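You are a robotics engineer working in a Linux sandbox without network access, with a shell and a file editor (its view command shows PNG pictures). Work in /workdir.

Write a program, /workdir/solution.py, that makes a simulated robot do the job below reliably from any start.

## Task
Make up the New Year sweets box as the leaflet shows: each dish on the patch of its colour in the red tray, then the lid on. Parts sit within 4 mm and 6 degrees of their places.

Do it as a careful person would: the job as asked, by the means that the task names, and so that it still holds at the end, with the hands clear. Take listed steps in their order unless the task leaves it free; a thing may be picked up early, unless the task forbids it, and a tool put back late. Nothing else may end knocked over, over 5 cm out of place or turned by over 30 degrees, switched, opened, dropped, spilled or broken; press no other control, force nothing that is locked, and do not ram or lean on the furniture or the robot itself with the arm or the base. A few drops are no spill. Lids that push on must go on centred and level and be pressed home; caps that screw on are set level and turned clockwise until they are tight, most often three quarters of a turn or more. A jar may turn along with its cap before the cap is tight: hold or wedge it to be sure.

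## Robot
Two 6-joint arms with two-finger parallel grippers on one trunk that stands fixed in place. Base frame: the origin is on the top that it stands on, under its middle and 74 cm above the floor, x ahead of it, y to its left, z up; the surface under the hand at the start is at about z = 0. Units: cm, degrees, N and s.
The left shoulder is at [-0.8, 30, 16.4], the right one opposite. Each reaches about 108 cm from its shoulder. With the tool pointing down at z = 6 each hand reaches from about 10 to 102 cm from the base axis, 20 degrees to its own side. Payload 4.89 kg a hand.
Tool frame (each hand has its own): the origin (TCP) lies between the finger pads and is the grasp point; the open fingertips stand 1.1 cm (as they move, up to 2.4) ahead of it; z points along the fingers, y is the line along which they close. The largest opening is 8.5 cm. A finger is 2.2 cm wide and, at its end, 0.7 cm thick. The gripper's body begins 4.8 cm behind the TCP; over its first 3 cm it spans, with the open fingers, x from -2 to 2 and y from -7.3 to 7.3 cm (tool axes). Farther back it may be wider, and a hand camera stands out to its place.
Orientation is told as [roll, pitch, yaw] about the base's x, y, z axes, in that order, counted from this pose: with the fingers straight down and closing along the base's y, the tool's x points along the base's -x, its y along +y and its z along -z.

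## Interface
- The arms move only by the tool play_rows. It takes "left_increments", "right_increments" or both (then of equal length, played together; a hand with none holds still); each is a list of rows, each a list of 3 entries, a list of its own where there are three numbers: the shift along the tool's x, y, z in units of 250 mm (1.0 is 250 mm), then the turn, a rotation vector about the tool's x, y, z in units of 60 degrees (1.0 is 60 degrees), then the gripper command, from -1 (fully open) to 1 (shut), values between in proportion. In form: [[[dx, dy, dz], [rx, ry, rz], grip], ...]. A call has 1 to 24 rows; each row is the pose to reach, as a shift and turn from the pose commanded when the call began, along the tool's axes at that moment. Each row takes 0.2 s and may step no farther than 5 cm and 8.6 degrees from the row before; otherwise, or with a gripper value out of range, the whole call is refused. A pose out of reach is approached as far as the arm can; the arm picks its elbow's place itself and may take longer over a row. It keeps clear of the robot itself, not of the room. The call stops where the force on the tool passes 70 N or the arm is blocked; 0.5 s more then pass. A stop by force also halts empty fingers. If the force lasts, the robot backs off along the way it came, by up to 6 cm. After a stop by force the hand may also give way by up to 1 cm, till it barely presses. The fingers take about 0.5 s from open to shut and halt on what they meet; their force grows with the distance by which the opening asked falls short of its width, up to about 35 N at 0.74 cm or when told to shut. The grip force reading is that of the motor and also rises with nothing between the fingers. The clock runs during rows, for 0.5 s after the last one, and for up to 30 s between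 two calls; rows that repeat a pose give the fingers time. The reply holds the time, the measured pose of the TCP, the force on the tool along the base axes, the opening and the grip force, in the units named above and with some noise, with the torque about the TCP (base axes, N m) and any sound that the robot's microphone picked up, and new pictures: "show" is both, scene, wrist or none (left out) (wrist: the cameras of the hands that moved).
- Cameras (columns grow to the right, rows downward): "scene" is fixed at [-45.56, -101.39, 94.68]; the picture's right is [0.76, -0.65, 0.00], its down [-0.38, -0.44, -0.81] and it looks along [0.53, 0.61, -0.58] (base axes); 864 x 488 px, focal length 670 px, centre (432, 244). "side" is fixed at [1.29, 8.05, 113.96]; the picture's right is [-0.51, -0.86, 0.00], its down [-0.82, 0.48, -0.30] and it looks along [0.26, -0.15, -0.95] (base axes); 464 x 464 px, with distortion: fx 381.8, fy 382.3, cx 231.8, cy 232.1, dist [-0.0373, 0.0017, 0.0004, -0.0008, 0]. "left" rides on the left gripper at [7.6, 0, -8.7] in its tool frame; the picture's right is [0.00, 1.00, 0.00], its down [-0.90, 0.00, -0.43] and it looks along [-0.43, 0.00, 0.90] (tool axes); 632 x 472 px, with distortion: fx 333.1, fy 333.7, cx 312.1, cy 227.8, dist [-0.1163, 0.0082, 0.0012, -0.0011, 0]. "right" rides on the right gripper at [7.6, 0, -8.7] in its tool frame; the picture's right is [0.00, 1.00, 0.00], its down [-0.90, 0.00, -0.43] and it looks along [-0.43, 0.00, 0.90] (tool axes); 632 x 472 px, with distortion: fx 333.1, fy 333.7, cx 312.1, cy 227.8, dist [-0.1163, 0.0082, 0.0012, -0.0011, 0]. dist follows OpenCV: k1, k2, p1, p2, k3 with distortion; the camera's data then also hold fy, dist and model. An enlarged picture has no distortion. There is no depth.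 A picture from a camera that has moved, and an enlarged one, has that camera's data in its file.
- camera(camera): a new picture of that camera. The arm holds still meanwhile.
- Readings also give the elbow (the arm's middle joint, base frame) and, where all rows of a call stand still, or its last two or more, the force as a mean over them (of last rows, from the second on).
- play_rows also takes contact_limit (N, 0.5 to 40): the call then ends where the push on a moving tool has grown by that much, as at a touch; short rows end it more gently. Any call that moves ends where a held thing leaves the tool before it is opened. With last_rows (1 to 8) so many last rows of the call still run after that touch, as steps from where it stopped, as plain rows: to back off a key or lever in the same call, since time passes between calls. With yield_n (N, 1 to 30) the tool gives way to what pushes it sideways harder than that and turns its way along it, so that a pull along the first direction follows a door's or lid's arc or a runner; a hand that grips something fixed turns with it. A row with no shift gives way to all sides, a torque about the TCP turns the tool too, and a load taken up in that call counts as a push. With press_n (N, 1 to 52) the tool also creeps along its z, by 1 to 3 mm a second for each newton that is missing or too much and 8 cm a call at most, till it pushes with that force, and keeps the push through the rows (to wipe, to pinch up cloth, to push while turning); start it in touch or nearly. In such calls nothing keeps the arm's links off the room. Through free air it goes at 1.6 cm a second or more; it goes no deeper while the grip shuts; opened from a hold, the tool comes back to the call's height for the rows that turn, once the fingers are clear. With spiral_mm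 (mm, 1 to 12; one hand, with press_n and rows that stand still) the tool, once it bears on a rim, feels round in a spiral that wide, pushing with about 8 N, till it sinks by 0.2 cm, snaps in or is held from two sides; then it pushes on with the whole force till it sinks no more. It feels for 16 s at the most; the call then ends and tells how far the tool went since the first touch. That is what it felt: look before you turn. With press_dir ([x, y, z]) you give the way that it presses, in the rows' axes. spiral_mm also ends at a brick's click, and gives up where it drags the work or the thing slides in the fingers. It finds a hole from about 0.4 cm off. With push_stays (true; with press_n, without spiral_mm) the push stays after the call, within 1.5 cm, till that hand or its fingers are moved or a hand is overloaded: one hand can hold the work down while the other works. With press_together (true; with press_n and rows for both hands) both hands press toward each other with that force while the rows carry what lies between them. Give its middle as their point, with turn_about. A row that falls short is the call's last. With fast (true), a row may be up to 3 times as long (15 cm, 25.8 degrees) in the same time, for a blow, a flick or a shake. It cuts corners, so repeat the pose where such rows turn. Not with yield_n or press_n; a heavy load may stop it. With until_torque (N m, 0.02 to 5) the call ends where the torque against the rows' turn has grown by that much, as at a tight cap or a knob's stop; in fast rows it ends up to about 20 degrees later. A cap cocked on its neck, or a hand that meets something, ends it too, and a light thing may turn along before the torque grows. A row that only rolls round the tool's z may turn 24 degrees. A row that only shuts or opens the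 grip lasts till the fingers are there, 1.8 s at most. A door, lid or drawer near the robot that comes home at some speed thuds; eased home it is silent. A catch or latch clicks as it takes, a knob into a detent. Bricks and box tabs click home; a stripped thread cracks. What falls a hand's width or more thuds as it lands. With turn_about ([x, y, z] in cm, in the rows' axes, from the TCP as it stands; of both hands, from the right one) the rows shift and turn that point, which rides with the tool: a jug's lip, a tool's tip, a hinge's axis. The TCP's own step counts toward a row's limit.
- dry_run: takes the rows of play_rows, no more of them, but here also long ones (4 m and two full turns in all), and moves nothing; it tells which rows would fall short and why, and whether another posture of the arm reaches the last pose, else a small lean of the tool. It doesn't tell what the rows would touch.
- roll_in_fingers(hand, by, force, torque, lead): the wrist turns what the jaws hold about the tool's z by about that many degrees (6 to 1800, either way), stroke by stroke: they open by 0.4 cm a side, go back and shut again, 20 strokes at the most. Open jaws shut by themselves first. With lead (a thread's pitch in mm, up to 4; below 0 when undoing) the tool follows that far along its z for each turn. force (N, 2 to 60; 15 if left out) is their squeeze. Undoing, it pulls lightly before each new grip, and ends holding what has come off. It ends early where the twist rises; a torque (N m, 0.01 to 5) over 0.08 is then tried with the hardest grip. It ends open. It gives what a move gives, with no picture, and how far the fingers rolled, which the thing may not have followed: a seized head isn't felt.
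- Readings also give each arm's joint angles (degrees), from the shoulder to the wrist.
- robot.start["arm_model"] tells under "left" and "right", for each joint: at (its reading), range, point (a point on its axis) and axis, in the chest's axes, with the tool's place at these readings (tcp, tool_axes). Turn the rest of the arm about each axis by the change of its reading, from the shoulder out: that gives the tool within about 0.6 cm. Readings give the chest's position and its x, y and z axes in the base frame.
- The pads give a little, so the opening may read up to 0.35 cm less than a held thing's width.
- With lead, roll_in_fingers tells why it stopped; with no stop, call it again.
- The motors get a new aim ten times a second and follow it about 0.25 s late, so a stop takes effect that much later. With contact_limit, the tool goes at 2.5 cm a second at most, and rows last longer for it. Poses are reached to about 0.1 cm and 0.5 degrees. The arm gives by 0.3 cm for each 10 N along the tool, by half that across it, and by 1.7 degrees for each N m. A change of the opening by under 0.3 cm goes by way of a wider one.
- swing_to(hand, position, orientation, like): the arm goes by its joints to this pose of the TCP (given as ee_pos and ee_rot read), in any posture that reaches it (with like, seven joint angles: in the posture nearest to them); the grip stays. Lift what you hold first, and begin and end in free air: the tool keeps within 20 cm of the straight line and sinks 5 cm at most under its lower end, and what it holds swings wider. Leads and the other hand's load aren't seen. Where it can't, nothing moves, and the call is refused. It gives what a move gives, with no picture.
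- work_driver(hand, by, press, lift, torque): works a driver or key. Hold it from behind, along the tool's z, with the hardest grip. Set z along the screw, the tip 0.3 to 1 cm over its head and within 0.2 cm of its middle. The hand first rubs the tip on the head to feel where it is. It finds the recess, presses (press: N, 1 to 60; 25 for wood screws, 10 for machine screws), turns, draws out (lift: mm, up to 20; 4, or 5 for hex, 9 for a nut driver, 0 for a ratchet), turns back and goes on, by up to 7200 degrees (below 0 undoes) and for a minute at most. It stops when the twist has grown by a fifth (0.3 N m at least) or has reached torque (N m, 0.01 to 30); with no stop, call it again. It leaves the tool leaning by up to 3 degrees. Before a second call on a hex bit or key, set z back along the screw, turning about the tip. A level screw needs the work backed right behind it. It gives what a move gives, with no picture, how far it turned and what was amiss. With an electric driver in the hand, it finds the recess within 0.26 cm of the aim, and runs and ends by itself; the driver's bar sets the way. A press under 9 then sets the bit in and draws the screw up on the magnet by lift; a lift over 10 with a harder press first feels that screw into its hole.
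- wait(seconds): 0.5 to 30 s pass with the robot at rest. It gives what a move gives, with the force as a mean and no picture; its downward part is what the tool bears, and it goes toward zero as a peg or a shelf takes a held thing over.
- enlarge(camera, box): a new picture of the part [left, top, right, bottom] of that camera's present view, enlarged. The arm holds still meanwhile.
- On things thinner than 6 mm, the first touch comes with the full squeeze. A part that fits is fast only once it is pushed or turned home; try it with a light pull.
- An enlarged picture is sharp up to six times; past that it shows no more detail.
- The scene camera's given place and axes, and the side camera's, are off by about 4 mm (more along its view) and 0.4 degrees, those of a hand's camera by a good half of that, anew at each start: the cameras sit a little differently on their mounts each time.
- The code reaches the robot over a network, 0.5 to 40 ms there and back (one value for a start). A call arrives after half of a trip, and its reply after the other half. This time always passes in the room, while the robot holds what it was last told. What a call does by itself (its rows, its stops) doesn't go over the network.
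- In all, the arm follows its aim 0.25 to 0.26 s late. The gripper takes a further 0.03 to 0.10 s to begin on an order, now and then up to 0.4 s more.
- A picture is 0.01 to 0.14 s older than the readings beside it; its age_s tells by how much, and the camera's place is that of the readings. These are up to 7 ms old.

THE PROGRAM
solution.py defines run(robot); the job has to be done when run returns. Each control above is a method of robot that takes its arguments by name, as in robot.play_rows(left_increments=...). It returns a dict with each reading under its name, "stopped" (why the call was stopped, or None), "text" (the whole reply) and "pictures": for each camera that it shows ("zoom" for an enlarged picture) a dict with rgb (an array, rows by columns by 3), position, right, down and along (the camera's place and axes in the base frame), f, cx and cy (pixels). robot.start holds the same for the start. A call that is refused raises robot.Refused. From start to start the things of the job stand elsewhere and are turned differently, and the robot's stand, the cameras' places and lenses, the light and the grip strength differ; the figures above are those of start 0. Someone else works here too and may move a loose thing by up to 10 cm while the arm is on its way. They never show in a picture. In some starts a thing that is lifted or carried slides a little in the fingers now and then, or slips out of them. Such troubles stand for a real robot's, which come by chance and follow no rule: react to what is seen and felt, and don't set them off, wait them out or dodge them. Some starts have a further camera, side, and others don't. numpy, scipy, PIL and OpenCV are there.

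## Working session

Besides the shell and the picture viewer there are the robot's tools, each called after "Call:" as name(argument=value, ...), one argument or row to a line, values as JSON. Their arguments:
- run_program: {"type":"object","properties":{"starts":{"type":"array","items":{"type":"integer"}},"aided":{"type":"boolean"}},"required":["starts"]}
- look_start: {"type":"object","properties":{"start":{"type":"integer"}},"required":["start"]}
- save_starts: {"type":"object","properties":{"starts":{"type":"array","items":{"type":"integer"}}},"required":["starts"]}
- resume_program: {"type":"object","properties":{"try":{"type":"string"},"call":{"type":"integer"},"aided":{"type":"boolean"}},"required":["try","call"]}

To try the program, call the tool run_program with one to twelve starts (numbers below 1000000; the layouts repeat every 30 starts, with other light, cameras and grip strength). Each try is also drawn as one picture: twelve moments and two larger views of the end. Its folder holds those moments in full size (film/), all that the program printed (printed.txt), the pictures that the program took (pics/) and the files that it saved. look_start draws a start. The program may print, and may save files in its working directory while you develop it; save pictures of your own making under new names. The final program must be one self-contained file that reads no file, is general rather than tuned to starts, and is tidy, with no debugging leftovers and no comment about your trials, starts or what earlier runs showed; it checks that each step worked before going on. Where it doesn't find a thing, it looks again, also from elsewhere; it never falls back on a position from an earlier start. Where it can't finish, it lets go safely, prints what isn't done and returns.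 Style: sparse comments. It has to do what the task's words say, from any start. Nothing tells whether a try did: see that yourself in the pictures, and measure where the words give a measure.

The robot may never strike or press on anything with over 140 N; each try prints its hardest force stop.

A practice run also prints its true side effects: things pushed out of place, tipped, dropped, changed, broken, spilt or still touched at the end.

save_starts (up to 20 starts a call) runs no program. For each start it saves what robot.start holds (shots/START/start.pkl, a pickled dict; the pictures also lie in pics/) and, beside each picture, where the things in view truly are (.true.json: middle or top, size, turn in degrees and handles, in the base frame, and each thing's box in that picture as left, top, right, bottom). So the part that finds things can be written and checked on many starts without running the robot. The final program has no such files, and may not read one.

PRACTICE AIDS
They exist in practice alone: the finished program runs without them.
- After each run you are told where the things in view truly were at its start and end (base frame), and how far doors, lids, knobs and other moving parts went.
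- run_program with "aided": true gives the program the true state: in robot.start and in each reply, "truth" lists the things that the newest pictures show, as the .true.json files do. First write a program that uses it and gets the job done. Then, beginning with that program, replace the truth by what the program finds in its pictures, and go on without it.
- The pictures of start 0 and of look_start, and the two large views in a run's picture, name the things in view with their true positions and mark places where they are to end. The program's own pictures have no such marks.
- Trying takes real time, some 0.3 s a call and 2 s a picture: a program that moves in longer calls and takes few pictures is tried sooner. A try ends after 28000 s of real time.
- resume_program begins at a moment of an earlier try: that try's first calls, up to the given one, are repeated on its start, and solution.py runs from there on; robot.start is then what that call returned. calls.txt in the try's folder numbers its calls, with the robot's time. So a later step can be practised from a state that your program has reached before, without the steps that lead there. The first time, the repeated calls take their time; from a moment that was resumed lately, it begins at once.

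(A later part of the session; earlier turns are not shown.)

```bash
cd /workdir; wc -l src/*.py; cat src/1_common.py src/2_vision.py
```

```text
  166 src/1_common.py
  452 src/2_vision.py
  326 src/3_motion.py
  505 src/4_job.py
   93 src/dev.py
   17 src/probe.py
   14 src/resume.py
   29 src/stub_vision.py
 1602 total
"""Makes up the New Year sweets box: five petal dishes, the centre dish, the lid.

Lengths are in cm. Poses are 4x4 matrices in the base frame; a part's frame has its
origin in its underside, and a petal's x axis points away from the tray's centre.
"""
import collections
import functools
import itertools

import cv2
import numpy as np
from scipy.spatial.distance import cdist
from scipy.spatial.transform import Rotation

PETALS = ("purple", "yellow", "pink", "blue", "green")
ROUND = ("centre", "lid")
ORDER = PETALS + ROUND
CELLS = {"pink": 0, "yellow": 72, "green": 144, "blue": -144, "purple": -72}

DISH_H, RIM_W, CENTRE_R = 3.8, 0.27, 2.9
PETAL_IN, PETAL_MID, PETAL_OUT, PETAL_INSET = 3.47, 6.0, 8.8, 0.3
HALF_CELL = np.radians(36)
TRAY_R, FLOOR_Z, WALL_Z = 10.3, 0.6, 2.2
LID_R, LID_H, DISC_R, DISC_Z, KNOB_R, KNOB_Z = 9.8, 4.4, 2.02, 4.8, 1.35, 7.2
CARD_W, CARD_D, CARD_H, CARD_SLOPE = 42.0, 19.3, 26.5, 0.5

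DOWN = np.diag([-1.0, 1.0, -1.0, 1.0])
FULL_GAP = 8.5
CAMERA_AT, CAMERA_RAY = np.array([7.6, 0, -8.7]), np.array([-0.2, 0, 0.98])


class Failed(Exception):
    """A step did not work out; it may be tried anew."""


def shift(x=0.0, y=0.0, z=0.0):
    T = np.eye(4)
    T[:3, 3] = x, y, z
    return T


def turn(axes, degrees):
    T = np.eye(4)
    T[:3, :3] = Rotation.from_euler(axes, degrees, degrees=True).as_matrix()
    return T


def twist(v):
    """Pose from a shift and a rotation vector in degrees; a stack of them from a stack."""
    v = np.asarray(v, float)
    T = np.zeros(v.shape[:-1] + (4, 4))
    T[..., :3, :3] = Rotation.from_rotvec(v[..., 3:], degrees=True).as_matrix()
    T[..., :3, 3], T[..., 3, 3] = v[..., :3], 1
    return T


def apply(T, points):
    """The points moved by a pose, or by each of a stack of poses."""
    origin = T[:3, 3] if T.ndim == 2 else T[:, None, :3, 3]
    return np.asarray(points, float) @ np.swapaxes(T[..., :3, :3], -1, -2) + origin


def wrap(degrees):
    return (degrees + 180) % 360 - 180


def yaw_of(T):
    return np.degrees(np.arctan2(T[1, 0], T[0, 0]))


def tilt_of(T):
    return np.degrees(np.arccos(min(1.0, abs(T[2, 2]))))


def apart(A, B):
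    """Distance and angle between two poses."""
    angle = Rotation.from_matrix(A[:3, :3].T @ B[:3, :3]).magnitude()
    return np.linalg.norm(A[:3, 3] - B[:3, 3]), np.degrees(angle)


def at_height(T, z):
    return shift(z=z - T[2, 3]) @ T


def turned_like(T, other):
    """The same pose of a round thing, turned about its own axis to match the other."""
    return T @ turn("z", yaw_of(np.linalg.inv(T) @ other))


def to_segment(points, a, b):
    d = b - a
    t = np.clip(((points - a) * d).sum(-1) / (d * d).sum(-1), 0, 1)
    return np.linalg.norm(points - a - t[..., None] * d, axis=-1)


def tip_reach(gap):
    """How far the fingertips stand ahead of the TCP."""
    return float(np.interp(gap, [0, 2.5, 4.2, 5.6, 6.8, 8.5], [2.37, 2.4, 2.25, 1.97, 1.66, 1.08]))


def circle(radius, z, count):
    """Points and outward normals."""
    a = np.arange(count) * 2 * np.pi / count
    normals = np.stack([np.cos(a), np.sin(a), 0 * a], 1)
    return radius * normals + [0, 0, z], normals


def sector(inner, outer, inset, z, step, trim=0.0):
    """Points and outward normals round a fifth of a ring, its sides moved in by inset."""
    points, normals = [], []
    for radius, sign in ((inner, -1), (outer, 1)):
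        half = HALF_CELL - np.arcsin(inset / radius) - trim / radius
        a = np.linspace(-half, half, int(2 * half * radius / step) + 2)
        out = np.stack([np.cos(a), np.sin(a), 0 * a], 1)
        points.append(radius * out)
        normals.append(sign * out)
    for sign in (-1, 1):
        along = np.array([np.cos(HALF_CELL), sign * np.sin(HALF_CELL), 0])
        out = np.array([-np.sin(HALF_CELL), sign * np.cos(HALF_CELL), 0])
        r = np.linspace(inner + trim, outer - trim, int((outer - inner) / step) + 2)
        points.append(r[:, None] * along - inset * out)
        normals.append(np.tile(out, (len(r), 1)))
    return np.vstack(points) + [0, 0, z], np.vstack(normals)


@functools.cache
def outline(name, z, step=0.4, inward=0.0, trim=0.0):
    """Points and outward normals round a part, in its own frame."""
    if name in PETALS:
        points, normals = sector(PETAL_IN + inward, PETAL_OUT - inward,
                                 PETAL_INSET + inward, z, step, trim)
        return points - [PETAL_MID, 0, 0], normals
    radius = (CENTRE_R if name == "centre" else LID_R) - inward
    return circle(radius, z, int(2 * np.pi * radius / step))


def cell_of(name):
    """Where a part belongs, in the tray's frame."""
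    floor = shift(z=FLOOR_Z)
    return floor @ turn("z", CELLS[name]) @ shift(PETAL_MID) if name in PETALS else floor


def to_solid(*outside):
    """Distance to a body, from the distances to its faces."""
    outside = np.array(outside)
    return np.linalg.norm(np.maximum(outside, 0), axis=0) + np.minimum(outside.max(0), 0)


def to_thing(name, pose, points):
    x, y, z = np.moveaxis(apply(np.linalg.inv(pose), points), -1, 0)
    r = np.hypot(x, y)
    if name in PETALS:
        x = x + PETAL_MID
        r = np.hypot(x, y)
        side = np.abs(y) * np.cos(HALF_CELL) - x * np.sin(HALF_CELL) + PETAL_INSET
        return to_solid(np.maximum(PETAL_IN - r, side), r - PETAL_OUT, z - DISH_H)
    if name == "centre":
        return to_solid(r - CENTRE_R, z - DISH_H)
    if name == "lid":
        return np.minimum(to_solid(r - LID_R, z - LID_H), to_solid(r - 3.0, z - KNOB_Z))
    if name == "tray":
        return to_solid(r - TRAY_R, z - WALL_Z)
    if name == "corner":
        return np.minimum(-x, -y) + 1.5
    face = (CARD_SLOPE * z - x) / np.hypot(1, CARD_SLOPE)
    return to_solid(np.abs(y) - CARD_W / 2, np.maximum(face, z - CARD_H), x - CARD_D) - 1.0


# ---------------------------------------------------------------- pictures

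# Each colour is a stretch in the plane (log R/G, log G/B), with a tolerance.
COLOURS = {
    "green": ((-0.22, 0.35), (-0.8, 0.95), 0.17),
    "blue": ((-0.17, -0.12), (-0.9, -0.45), 0.13),
    "purple": ((0.2, -0.3), (0.55, -0.8), 0.14),
    "pink": ((0.28, -0.03), (0.55, 0.0), 0.1),
    "yellow": ((0.12, 0.75), (0.25, 2.4), 0.13),
    "gold": ((0.15, 0.68), (0.4, 1.8), 0.13),
    "red": ((0.75, 0.1), (2.0, 0.3), 0.2),
    "wood": ((0.15, 0.25), (0.25, 0.42), 0.06),
    "white": ((-0.03, 0.03), (0.03, 0.12), 0.05),
}
BORDER = 70


def chroma(rgb):
    logs = np.log(rgb + 8.0)
    return logs[..., :2] - logs[..., 1:]


def likeness(hue, colour):
    (x, y), (far_x, far_y), tolerance = COLOURS[colour]
    dx, dy, u, v = far_x - x, far_y - y, hue[..., 0] - x, hue[..., 1] - y
    t = np.clip((u * dx + v * dy) / (dx * dx + dy * dy), 0, 1)
    return np.exp(-np.minimum(((u - t * dx) ** 2 + (v - t * dy) ** 2) / (2 * tolerance ** 2), 12))


def finger_hulls(gap):
    """Convex shapes, in the tool frame, that cover what the hand hides from its camera."""
    y, tip = gap / 2, tip_reach(gap)
    pad = np.array([(1.1, y + 0.15, tip - 0.3), (1.1, y + 0.75, tip - 0.3), (1.0, y + 1.4, tip - 1.3),
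                    (1.1, y + 1.4, tip - 3.8), (1.1, y + 0.15, tip - 3.8)])
    link = np.array([(1.3, y + 0.2, tip - 3.9), (1.3, y + 1.8, tip - 3.8), (1.4, 5 + y, -5.3),
                     (1.9, 7.0, -7.0), (1.9, 0.45 * y, -6.5)])
    body = np.array([(2.5, -2.5, -5.9), (2.5, 2.5, -5.9), (2.5, 2.5, -7.5), (2.5, -2.5, -7.5)])
    return pad, link, pad * [1, -1, 1], link * [1, -1, 1], body


class View:
    """A hand camera's picture without its distortion and its colour cast."""

    def __init__(self, hand, picture, tool, gap, mount):
        self.hand = hand
        self.given = shift(*picture["position"])
        self.given[:3, :3] = np.transpose([picture[axis] for axis in ("right", "down", "along")])
        self.camera = self.given @ twist(mount)
        lens = np.array([[picture["f"], 0, picture["cx"]],
                         [0, picture.get("fy", picture["f"]), picture["cy"]], [0, 0, 1]])
        plain = lens + [[0, 0, BORDER], [0, 0, BORDER], [0, 0, 0]]
        self.focal, self.centre = np.diag(plain)[:2], plain[:2, 2]
        rgb = picture["rgb"].astype(np.float32)
        size = rgb.shape[1] + 2 * BORDER, rgb.shape[0] + 2 * BORDER
        maps = cv2.initUndistortRectifyMap(lens, np.array(picture.get("dist", [0.0] * 5)), None,
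                                           plain, size, cv2.CV_32FC1)
        clear = cv2.remap(np.ones(rgb.shape[:2], np.uint8), *maps, cv2.INTER_NEAREST)
        for hull in finger_hulls(gap):
            cv2.fillConvexPoly(clear, cv2.convexHull(self.project(apply(tool, hull)).astype(np.int32)), 0)
        self.clear = cv2.erode(clear, np.ones((5, 5), np.uint8)).astype(np.float32)

        red, blue = np.moveaxis(chroma(rgb[::3, ::3]), -1, 0)
        wood = (red > 0.08) & (red < 0.4) & (blue > 0.15) & (blue < 0.6)
        if wood.mean() > 0.05:
            rgb *= np.exp(np.float32([0.2 - np.median(red[wood]), 0, np.median(blue[wood]) - 0.33]))
        self.rgb = np.maximum(cv2.remap(rgb, *maps, cv2.INTER_CUBIC, borderMode=cv2.BORDER_REPLICATE), 0)
        self.hue = chroma(cv2.GaussianBlur(self.rgb, (0, 0), 0.8))

    @property
    def eye(self):
        return self.camera[:3, 3]

    def project(self, points, camera=None):
        camera = self.camera if camera is None else camera
        seen = (points - camera[:3, 3]) @ camera[:3, :3]
        return seen[..., :2] / np.maximum(seen[..., 2:], 0.5) * self.focal + self.centre

    def on_level(self, pixels, z):
        """Where the rays through the pixels meet the level z."""
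        rays = (np.asarray(pixels, float) - self.centre) / self.focal @ self.camera[:3, :2].T + self.camera[:3, 2]
        return self.eye + rays * (z - self.eye[2]) / np.minimum(rays[..., 2:], -0.05)

    def scale(self, point):
        """Pixels to a cm there."""
        return self.focal[0] / max(1.0, (point - self.eye) @ self.camera[:3, 2])

    def like(self, colour, blur=0.0):
        """How much each pixel, or its surroundings, has the colour."""
        return colour_map(self, colour, round(blur))


@functools.lru_cache(maxsize=36)
def colour_map(view, colour, blur):
    if blur:
        return np.sqrt(cv2.GaussianBlur(view.like(colour) ** 2, (0, 0), blur))
    if colour == "any":
        return np.max([view.like(name) for name in PETALS], axis=0)
    return likeness(view.hue, colour) * view.clear


def sample(image, pixels):
    """The image's values at an array of pixels."""
    flat = pixels.reshape(len(pixels), -1, 2).astype(np.float32)
    values = cv2.remap(image, flat, None, cv2.INTER_LINEAR)
    return values.reshape(pixels.shape[:-1] + image.shape[2:])


# ---------------------------------------------------------------- what things look like

def colour_of(name):
    return {"centre": "gold", "lid": "red", "tray": "red"}.get(name, name)


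@functools.cache
def patch(name, inward=0.0):
    """Points and outward normals round a coloured patch, in the tray's frame."""
< truncated lines 321-369 >
..._H, 0.8, RIM_W / 2, trim=0.5)
    return apply(pose, points), normals @ pose[:3, :3].T, colour_of(name), RIM_W


def edges(name, eye):
    """(points, normals, colour, width): the borders of colours, and narrow bands of some width."""
    def side(points, normals, near):
        keep = facing(points, normals, eye) == near
        return points[keep], normals[keep]

    if name == "tray":
        out = circle(1, 0, 60)[1]
        profile = np.array([(10.27, 0.05), (10.27, 0.55), (9.25, WALL_Z)])
        r, z = profile[np.argmax(profile @ [np.ones(60), (TRAY_R - out @ eye) / eye[2]], axis=0)].T
        spokes = circle(1, 0, 10)[1][1::2].repeat(7, axis=0)
        dividers = spokes * np.tile(np.linspace(4, 8, 7), 5)[:, None] + [0, 0, 1.3]
        return [(*patch(key), key, 0) for key in PETALS] + [
            (*circle(1.96, FLOOR_Z, 12), "gold", 0), (out * r[:, None] + np.outer(z, [0, 0, 1]), out, "red", 0),
            (*circle(3.15, 1.4, 18), None, 0.14), (dividers, np.cross([0, 0, 1], spokes), None, 0.14)]
    if name == "lid":
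        return [(*side(*circle(KNOB_R, KNOB_Z - 0.12, 16), False), "red", 0),
                (*side(*circle(DISC_R, DISC_Z - 0.08, 24), True), "gold", 0),
                (*circle(LID_R - 0.13, LID_H - 0.18, 40), None, 0.22)]
    foot = side(*outline(name, 0.2, 0.8, trim=0.5), True)
    return [rim_band(name, np.eye(4))] + [(*foot, None, 0)] * (name in PETALS)


# ---------------------------------------------------------------- fitting

def colour_scores(name, view, poses, blur):
    eyes = np.einsum("nji,nj->ni", poses[:, :3, :3], view.eye - poses[:, :3, 3])
    blur = blur * view.scale(np.median(poses[:, :3, 3], axis=0))
    return sum(weight * sample(view.like(colour, blur), view.project(apply(poses, points))).mean(1)
               for colour, weight, points in blotches(name, eyes))


def pivot_of(name):
    return shift(z={"leaflet": 0, "tray": FLOOR_Z, "lid": DISC_Z + 1}.get(name, DISH_H))


def search(name, views, start, spread, count=150):
    """The pose near a start whose colours fit the picture best, by ever finer random trials."""
    random, pivot = np.random.default_rng(0), pivot_of(name)
    poses = start[None]
    for k, blur in enumerate((0.4, 0.3, 0.2, 0.2, 0.1)):
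        steps = pivot @ twist(random.uniform(-1, 1, (count, 6)) * spread * 0.6 ** k) @ np.linalg.inv(pivot)
        poses = np.concatenate([poses, poses[np.arange(count) % len(poses)] @ steps])
        scores = sum(colour_scores(name, view, poses, blur) for view in views)
        poses = poses[np.argsort(-scores)[:count // 30]]
    return poses[0]


def with_tray_at(pose, things):
    """The things with the tray, and what stands in it, moved there."""
    old = things.get("tray", pose)
    inside = [name for name in ORDER if name in things and np.linalg.norm((things[name] - old)[:3, 3]) < 6.8
              and things[name][2, 3] < FLOOR_Z + 0.1]
    return things | {name: pose @ np.linalg.inv(old) @ things[name] for name in inside} | {"tray": pose}


def hidden(points, eye, things):
    """Which points have the tray or a dish between them and the eye."""
    rays = (eye - points) / (eye - points)[:, 2:]
    sights = points[:, None] + rays[:, None] * np.array([0.3, 0.7, 1.2, 2, 2.8, 3.6, 4.6, 6, 7.5, 9])[:, None]
    gaps = [to_thing(name, pose, sights).min(1) for name, pose in things.items()
            if name in PETALS + ("centre", "tray") and np.linalg.norm(pose[:3, 3] - points.mean(0)) < 22]
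    return np.min(gaps + [np.ones(len(points))], axis=0) < 0.2


class Profiles:
    """For each short piece of a thing's edges: how far along its normal the picture has such an edge."""

    def __init__(self, name, view, pose, reach, things):
        eye = apply(np.linalg.inv(pose), view.eye)
        groups = [group for group in edges(name, eye) if len(group[0])]
        if name == "tray":
            things = with_tray_at(pose, things)
            groups += [rim_band(key, cell_of(key)) for key in PETALS
                       if key in things and apart(things[key], pose @ cell_of(key))[0] < 0.5]
        self.pixel = 1 / view.scale(apply(pose, groups[0][0].mean(0)))
        step = self.pixel / 3
        self.offsets = np.arange(-int(reach / step), int(reach / step) + 1) * step
        self.peaks, self.clear = map(np.concatenate, zip(*(self.scan(view, pose, *group) for group in groups)))
        points, normals = (np.vstack([group[k] for group in groups]) for k in (0, 1))
        across = np.cross(np.cross([0, 0, 1], normals), points - eye)
        self.across = across / (across * normals).sum(1, keepdims=True) @ pose[:3, :3].T
        self.points = apply(pose, points)
        self.clear &= ~hidden(self.points, view.eye, {key: at for key, at in things.items() if key != name})
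        self.peaks *= self.clear[:, None]
        self.telling = np.concatenate([np.full(len(group[0]), any(group[2:])) for group in groups])

    def scan(self, view, pose, points, normals, colour, width):
        step = self.offsets[1] - self.offsets[0]
        half = max(4, int(round(width / 2 / step))) if width else 0
        pad = half + 9
        offsets = np.arange(-pad, len(self.offsets) + pad) * step + self.offsets[0]
        along = np.cross([0, 0, 1], normals)[:, None] * np.linspace(-0.24, 0.24, 5)[:, None]
        grid = (points[:, None] + offsets[:, None] * normals[:, None])[:, :, None] + along[:, None]
        pixels = view.project(apply(pose, grid))

        def at(values, k):
            return values[:, pad + k:pad + k + len(self.offsets)]

        def contrast(k):
            change = np.linalg.norm(at(rgb, k + 3) - at(rgb, k - 3), axis=-1)
            return change / (change + 0.25)

        rgb = sample(view.rgb, pixels).mean(2)
        rgb /= rgb.mean((1, 2), keepdims=True) + 10
        clear = sample(view.clear, pixels).min(2) > 0.9
        like = sample(view.like(colour), pixels).mean(2) if colour else np.ones(clear.shape)
        score = (contrast(-half) + contrast(half)) / 2
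        peaks = score * (score >= cv2.dilate(score, np.ones((1, 7), np.uint8)))
        peaks *= at(like, 0 if width else -9) * at(clear, -pad) * at(clear, pad)
        peaks[:, [0, -1]] = 0
        return peaks, clear[:, [len(offsets) // 2 - pad, len(offsets) // 2 + pad]].all(1)

    def jacobian(self, frame):
        """How the offsets change with a twist of the thing in that frame."""
        moments = np.cross(self.points - frame[:3, 3], self.across)
        return np.c_[self.across @ frame[:3, :3], np.radians(moments @ frame[:3, :3])]

    def match(self, expected, width):
        """The offsets of the edges near the expected ones, and how strong they are."""
        weights = self.peaks * np.exp(-0.5 * ((self.offsets - expected[:, None]) / width) ** 2)
        strength = weights.max(1)
        weights = weights ** 3
        return weights @ self.offsets / (weights.sum(1) + 1e-30), strength


def solve(scans, jacobians, sigmas, drift):
    """The change of the unknowns that lays the edges on those found; each strays by about its sigma."""
    change, stiffness = np.zeros(len(sigmas)), 1 / np.square(sigmas)
    for fraction in np.linspace(0, 1, 8):
        left, right = np.diag(stiffness), -stiffness * drift
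        for scan, J in zip(scans, jacobians):
            width = (scan.offsets[-1] / 2) ** (1 - fraction) * (1.2 * scan.pixel) ** fraction
            found, strength = scan.match(J @ change, width)
            weighted = J.T * strength * 4 / width ** 2
            left, right = left + weighted @ J, right + weighted @ found
        change = np.linalg.solve(left, right)
    return change


def refine(name, view, pose, sigmas, things):
    """Fits the thing's edges; returns the pose and a merit, which is over 1 for a true match."""
    drift, pivot = np.zeros(6), pivot_of(name)
    for reach in (0.6, 0.3, 0.2):
        scan = Profiles(name, view, pose, reach + 2 / view.scale(pose[:3, 3]), things)
        J = scan.jacobian(pose @ pivot)
        change = solve([scan], [J], np.maximum(sigmas, 1e-3), drift)
        pose, drift = pose @ pivot @ twist(change) @ np.linalg.inv(pivot), drift + change
    strength = scan.match(J @ change, scan.pixel + 0.03)[1]
    if scan.clear[scan.telling].mean() < (0.08 if name == "tray" else 0.6):
        return pose, 0.0
    colours = max(0.0, colour_scores(name, view, pose[None], 0.05)[0])
    strength = strength[scan.clear & scan.telling].mean()
    if name == "tray":
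        return pose, min(strength / 0.27, colours / 0.36)
    return pose, colours ** 2 * strength / (0.14 if name == "centre" else 0.085)


def fit_mounts(views, tray):
    """How the hands' cameras sit and where the tray is, from several views of it, and how well all fits."""
    columns = {"left": slice(6, 12), "right": slice(12, 18)}
    sigmas = np.r_[2, 2, 0.002, 0.002, 0.002, 5, [0.25, 0.25, 0.25, 0.3, 0.3, 0.3] * 2]
    drift = np.zeros(len(sigmas))
    for reach in (1.0, 0.5, 0.3, 0.3):
        scans, jacobians = [], []
        for view in views:
            view.camera = view.given @ twist(drift[columns[view.hand]])
            scan = Profiles("tray", view, tray, reach, {})
            J = np.zeros((len(scan.points), len(sigmas)))
            J[:, :6], J[:, columns[view.hand]] = scan.jacobian(tray), -scan.jacobian(view.camera)
            scans.append(scan)
            jacobians.append(J)
        change = solve(scans, jacobians, sigmas, drift)
        tray, drift = tray @ twist(change[:6]), drift + change
    strength = np.concatenate([scan.match(J @ change, scan.pixel + 0.03)[1][scan.clear]
                               for scan, J in zip(scans, jacobians)])
    return {hand: drift[part] for hand, part in columns.items()}, tray, strength.mean()


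# ---------------------------------------------------------------- finding things

TABLE = np.stack(np.meshgrid(np.arange(-8, 70, 0.8), np.arange(-72, 72, 0.8), 0, indexing="ij"), -1)[:, :, 0]


def seeds(name, view):
    """The upright poses on the table at which the colours fit best."""
    colour, reach = {"tray": ("gold", 1), "lid": ("red", 1), "centre": ("gold", 2)}.get(name, (name, 7))
    above = sample(view.like(colour, 1.5), view.project(TABLE + pivot_of(name)[:3, 3]))
    places = TABLE[cv2.blur(above, (reach + 1,) * 2) > (0.1 if name in PETALS else 0.4)]
    if not len(places):
        return []
    yaws = [0] if name in ("centre", "lid") else range(0, 360, 20)
    poses = np.concatenate([twist(np.c_[places, np.tile([0, 0, yaw], (len(places), 1))]) for yaw in yaws])
    scores = np.concatenate([colour_scores(name, view, part, 0.4)
                             for part in np.array_split(poses, len(poses) // 3000 + 1)])
    best, least = [], max(0.15, 0.6 * scores.max())
    while len(best) < 4 and scores.max() > least:
        best.append(poses[scores.argmax()])
        scores[np.linalg.norm(poses[:, :2, 3] - best[-1][:2, 3], axis=1) < 2.0] = 0
    return best


def upright(name, pose, things):
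    """The pose set level on what is under it, table or tray, with its top kept in place."""
    x, y, _ = (pose @ pivot_of(name))[:3, 3]
    in_tray = name != "tray" and "tray" in things and np.hypot(*(things["tray"][:2, 3] - (x, y))) < TRAY_R - 1
    return shift(x, y, FLOOR_Z * in_tray) @ turn("z", yaw_of(pose))


def askew(name, pose, things):
    return tilt_of(pose) > 3.2 or abs(pose[2, 3] - upright(name, pose, things)[2, 3]) > 0.3


def propped(name, pose, things):
    """Whether another thing is there to hold a part up so."""
    foot = apply(pose, outline(name, 0.0, 1.0)[0])
    gaps = [to_thing(key, at, foot).min() for key, at in things.items() if key != name]
    return foot[:, 2].min() > -0.8 and min(gaps, default=9) < 1.0


def askew_starts(name, view):
    """Rough poses at the thickest blobs of a part's colour, some way above the table."""
    above = sample(view.like(colour_of(name), 1.5), view.project(TABLE + pivot_of(name)[:3, 3] + [0, 0, 2]))
    blobs = cv2.GaussianBlur(above, (0, 0), 1.5 if name == "lid" else 3) - cv2.GaussianBlur(above, (0, 0), 7)
    tops = (blobs == cv2.dilate(blobs, np.ones((7, 7), np.uint8))) & (blobs > 0.03)
    places = TABLE[tops][np.argsort(-blobs[tops])[:3]]
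    return [shift(x, y, 2) @ turn("z", yaw) for x, y, _ in places for yaw in range(0, 360, 60 if name in PETALS else 360)]


def find(name, view, things, closely=False):
    """A thing's pose, if it is to be seen; closely, also one that lies askew on another."""
    spin = name not in ROUND

    def fit_upright(start):
        pose = search(name, [view], upright(name, start, things), [1, 1, 0, 0, 0, 15 * spin])
        if colour_scores(name, view, pose[None], 0.1)[0] < 0.3:
            return pose, 0.0
        return refine(name, view, pose, [1, 1, 0, 0, 0, 10 * spin], things)

    def fit_freely(start, reach=0.0, count=600):
        if reach:
            start = search(name, [view], start, reach * np.array([1, 1, 0.8, 14, 14, 12 * spin]), count)
        return refine(name, view, start, [1, 1, 0.6, 5, 5, 10 * spin], things)

    def best(fits):
        return max(fits, key=lambda fit: fit[1], default=(None, 0.0))

    known = [things[name]] if name in things else []
    pose, merit = best(map(fit_upright, known + seeds(name, view)))
    if closely:
        fits = [fit_freely(pose)] if merit else []
        fits += [fit_freely(T, 1.0) for T in known + [pose] * bool(merit) if propped(name, T, things)]
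        if max(merit, best(fits)[1]) < 2:
            fits += [fit_freely(T, 3.0, 2400) for T in askew_starts(name, view)]
        free, free_merit = best(fit for fit in fits if propped(name, fit[0], things) or not askew(name, fit[0], things))
        if free_merit > max(0.6, 1.15 * merit) and askew(name, free, things):
            return free
        if free_merit > 1 > merit:
            pose, merit = fit_upright(free)
    return pose if merit > 1 else None


def fit_held(name, view, guess, things):
    """The pose of a part in the fingers, which close along its x axis; None if it is not there."""
    spin = name in PETALS
    starts = guess, search(name, [view], guess, [0.2, 1.5, 1.2, 15, 2, 15 * spin], 600)
    fits = [refine(name, view, start, [0.08, 0.6, 0.5, 1.5, 0.6, 5 * spin], things) for start in starts]
    pose, merit = fits[1] if fits[1][1] > 1.25 * fits[0][1] else fits[0]
    return pose if merit > 0.3 else None


def find_leaflet(views):
    pose = search("leaflet", views, shift(48), [14, 26, 0, 0, 0, 14], 2400)
    return pose, sum(colour_scores("leaflet", view, pose[None], 0.2)[0] for view in views)


def table_corner(view):
    """How far ahead and to the left the table is seen to reach; walls may stand beyond."""
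    grid = np.stack(np.meshgrid(np.arange(0, 90.0), np.arange(-60, 90.0), 0, indexing="ij"), -1)[:, :, 0]
    wood = (sample(view.like("wood", 2), view.project(grid)) > 0.4).astype(np.uint8)
    wood = cv2.morphologyEx(wood, cv2.MORPH_OPEN, np.ones((7, 7), np.uint8))
    return grid[wood > 0][:, :2].max(0, initial=-99)
```

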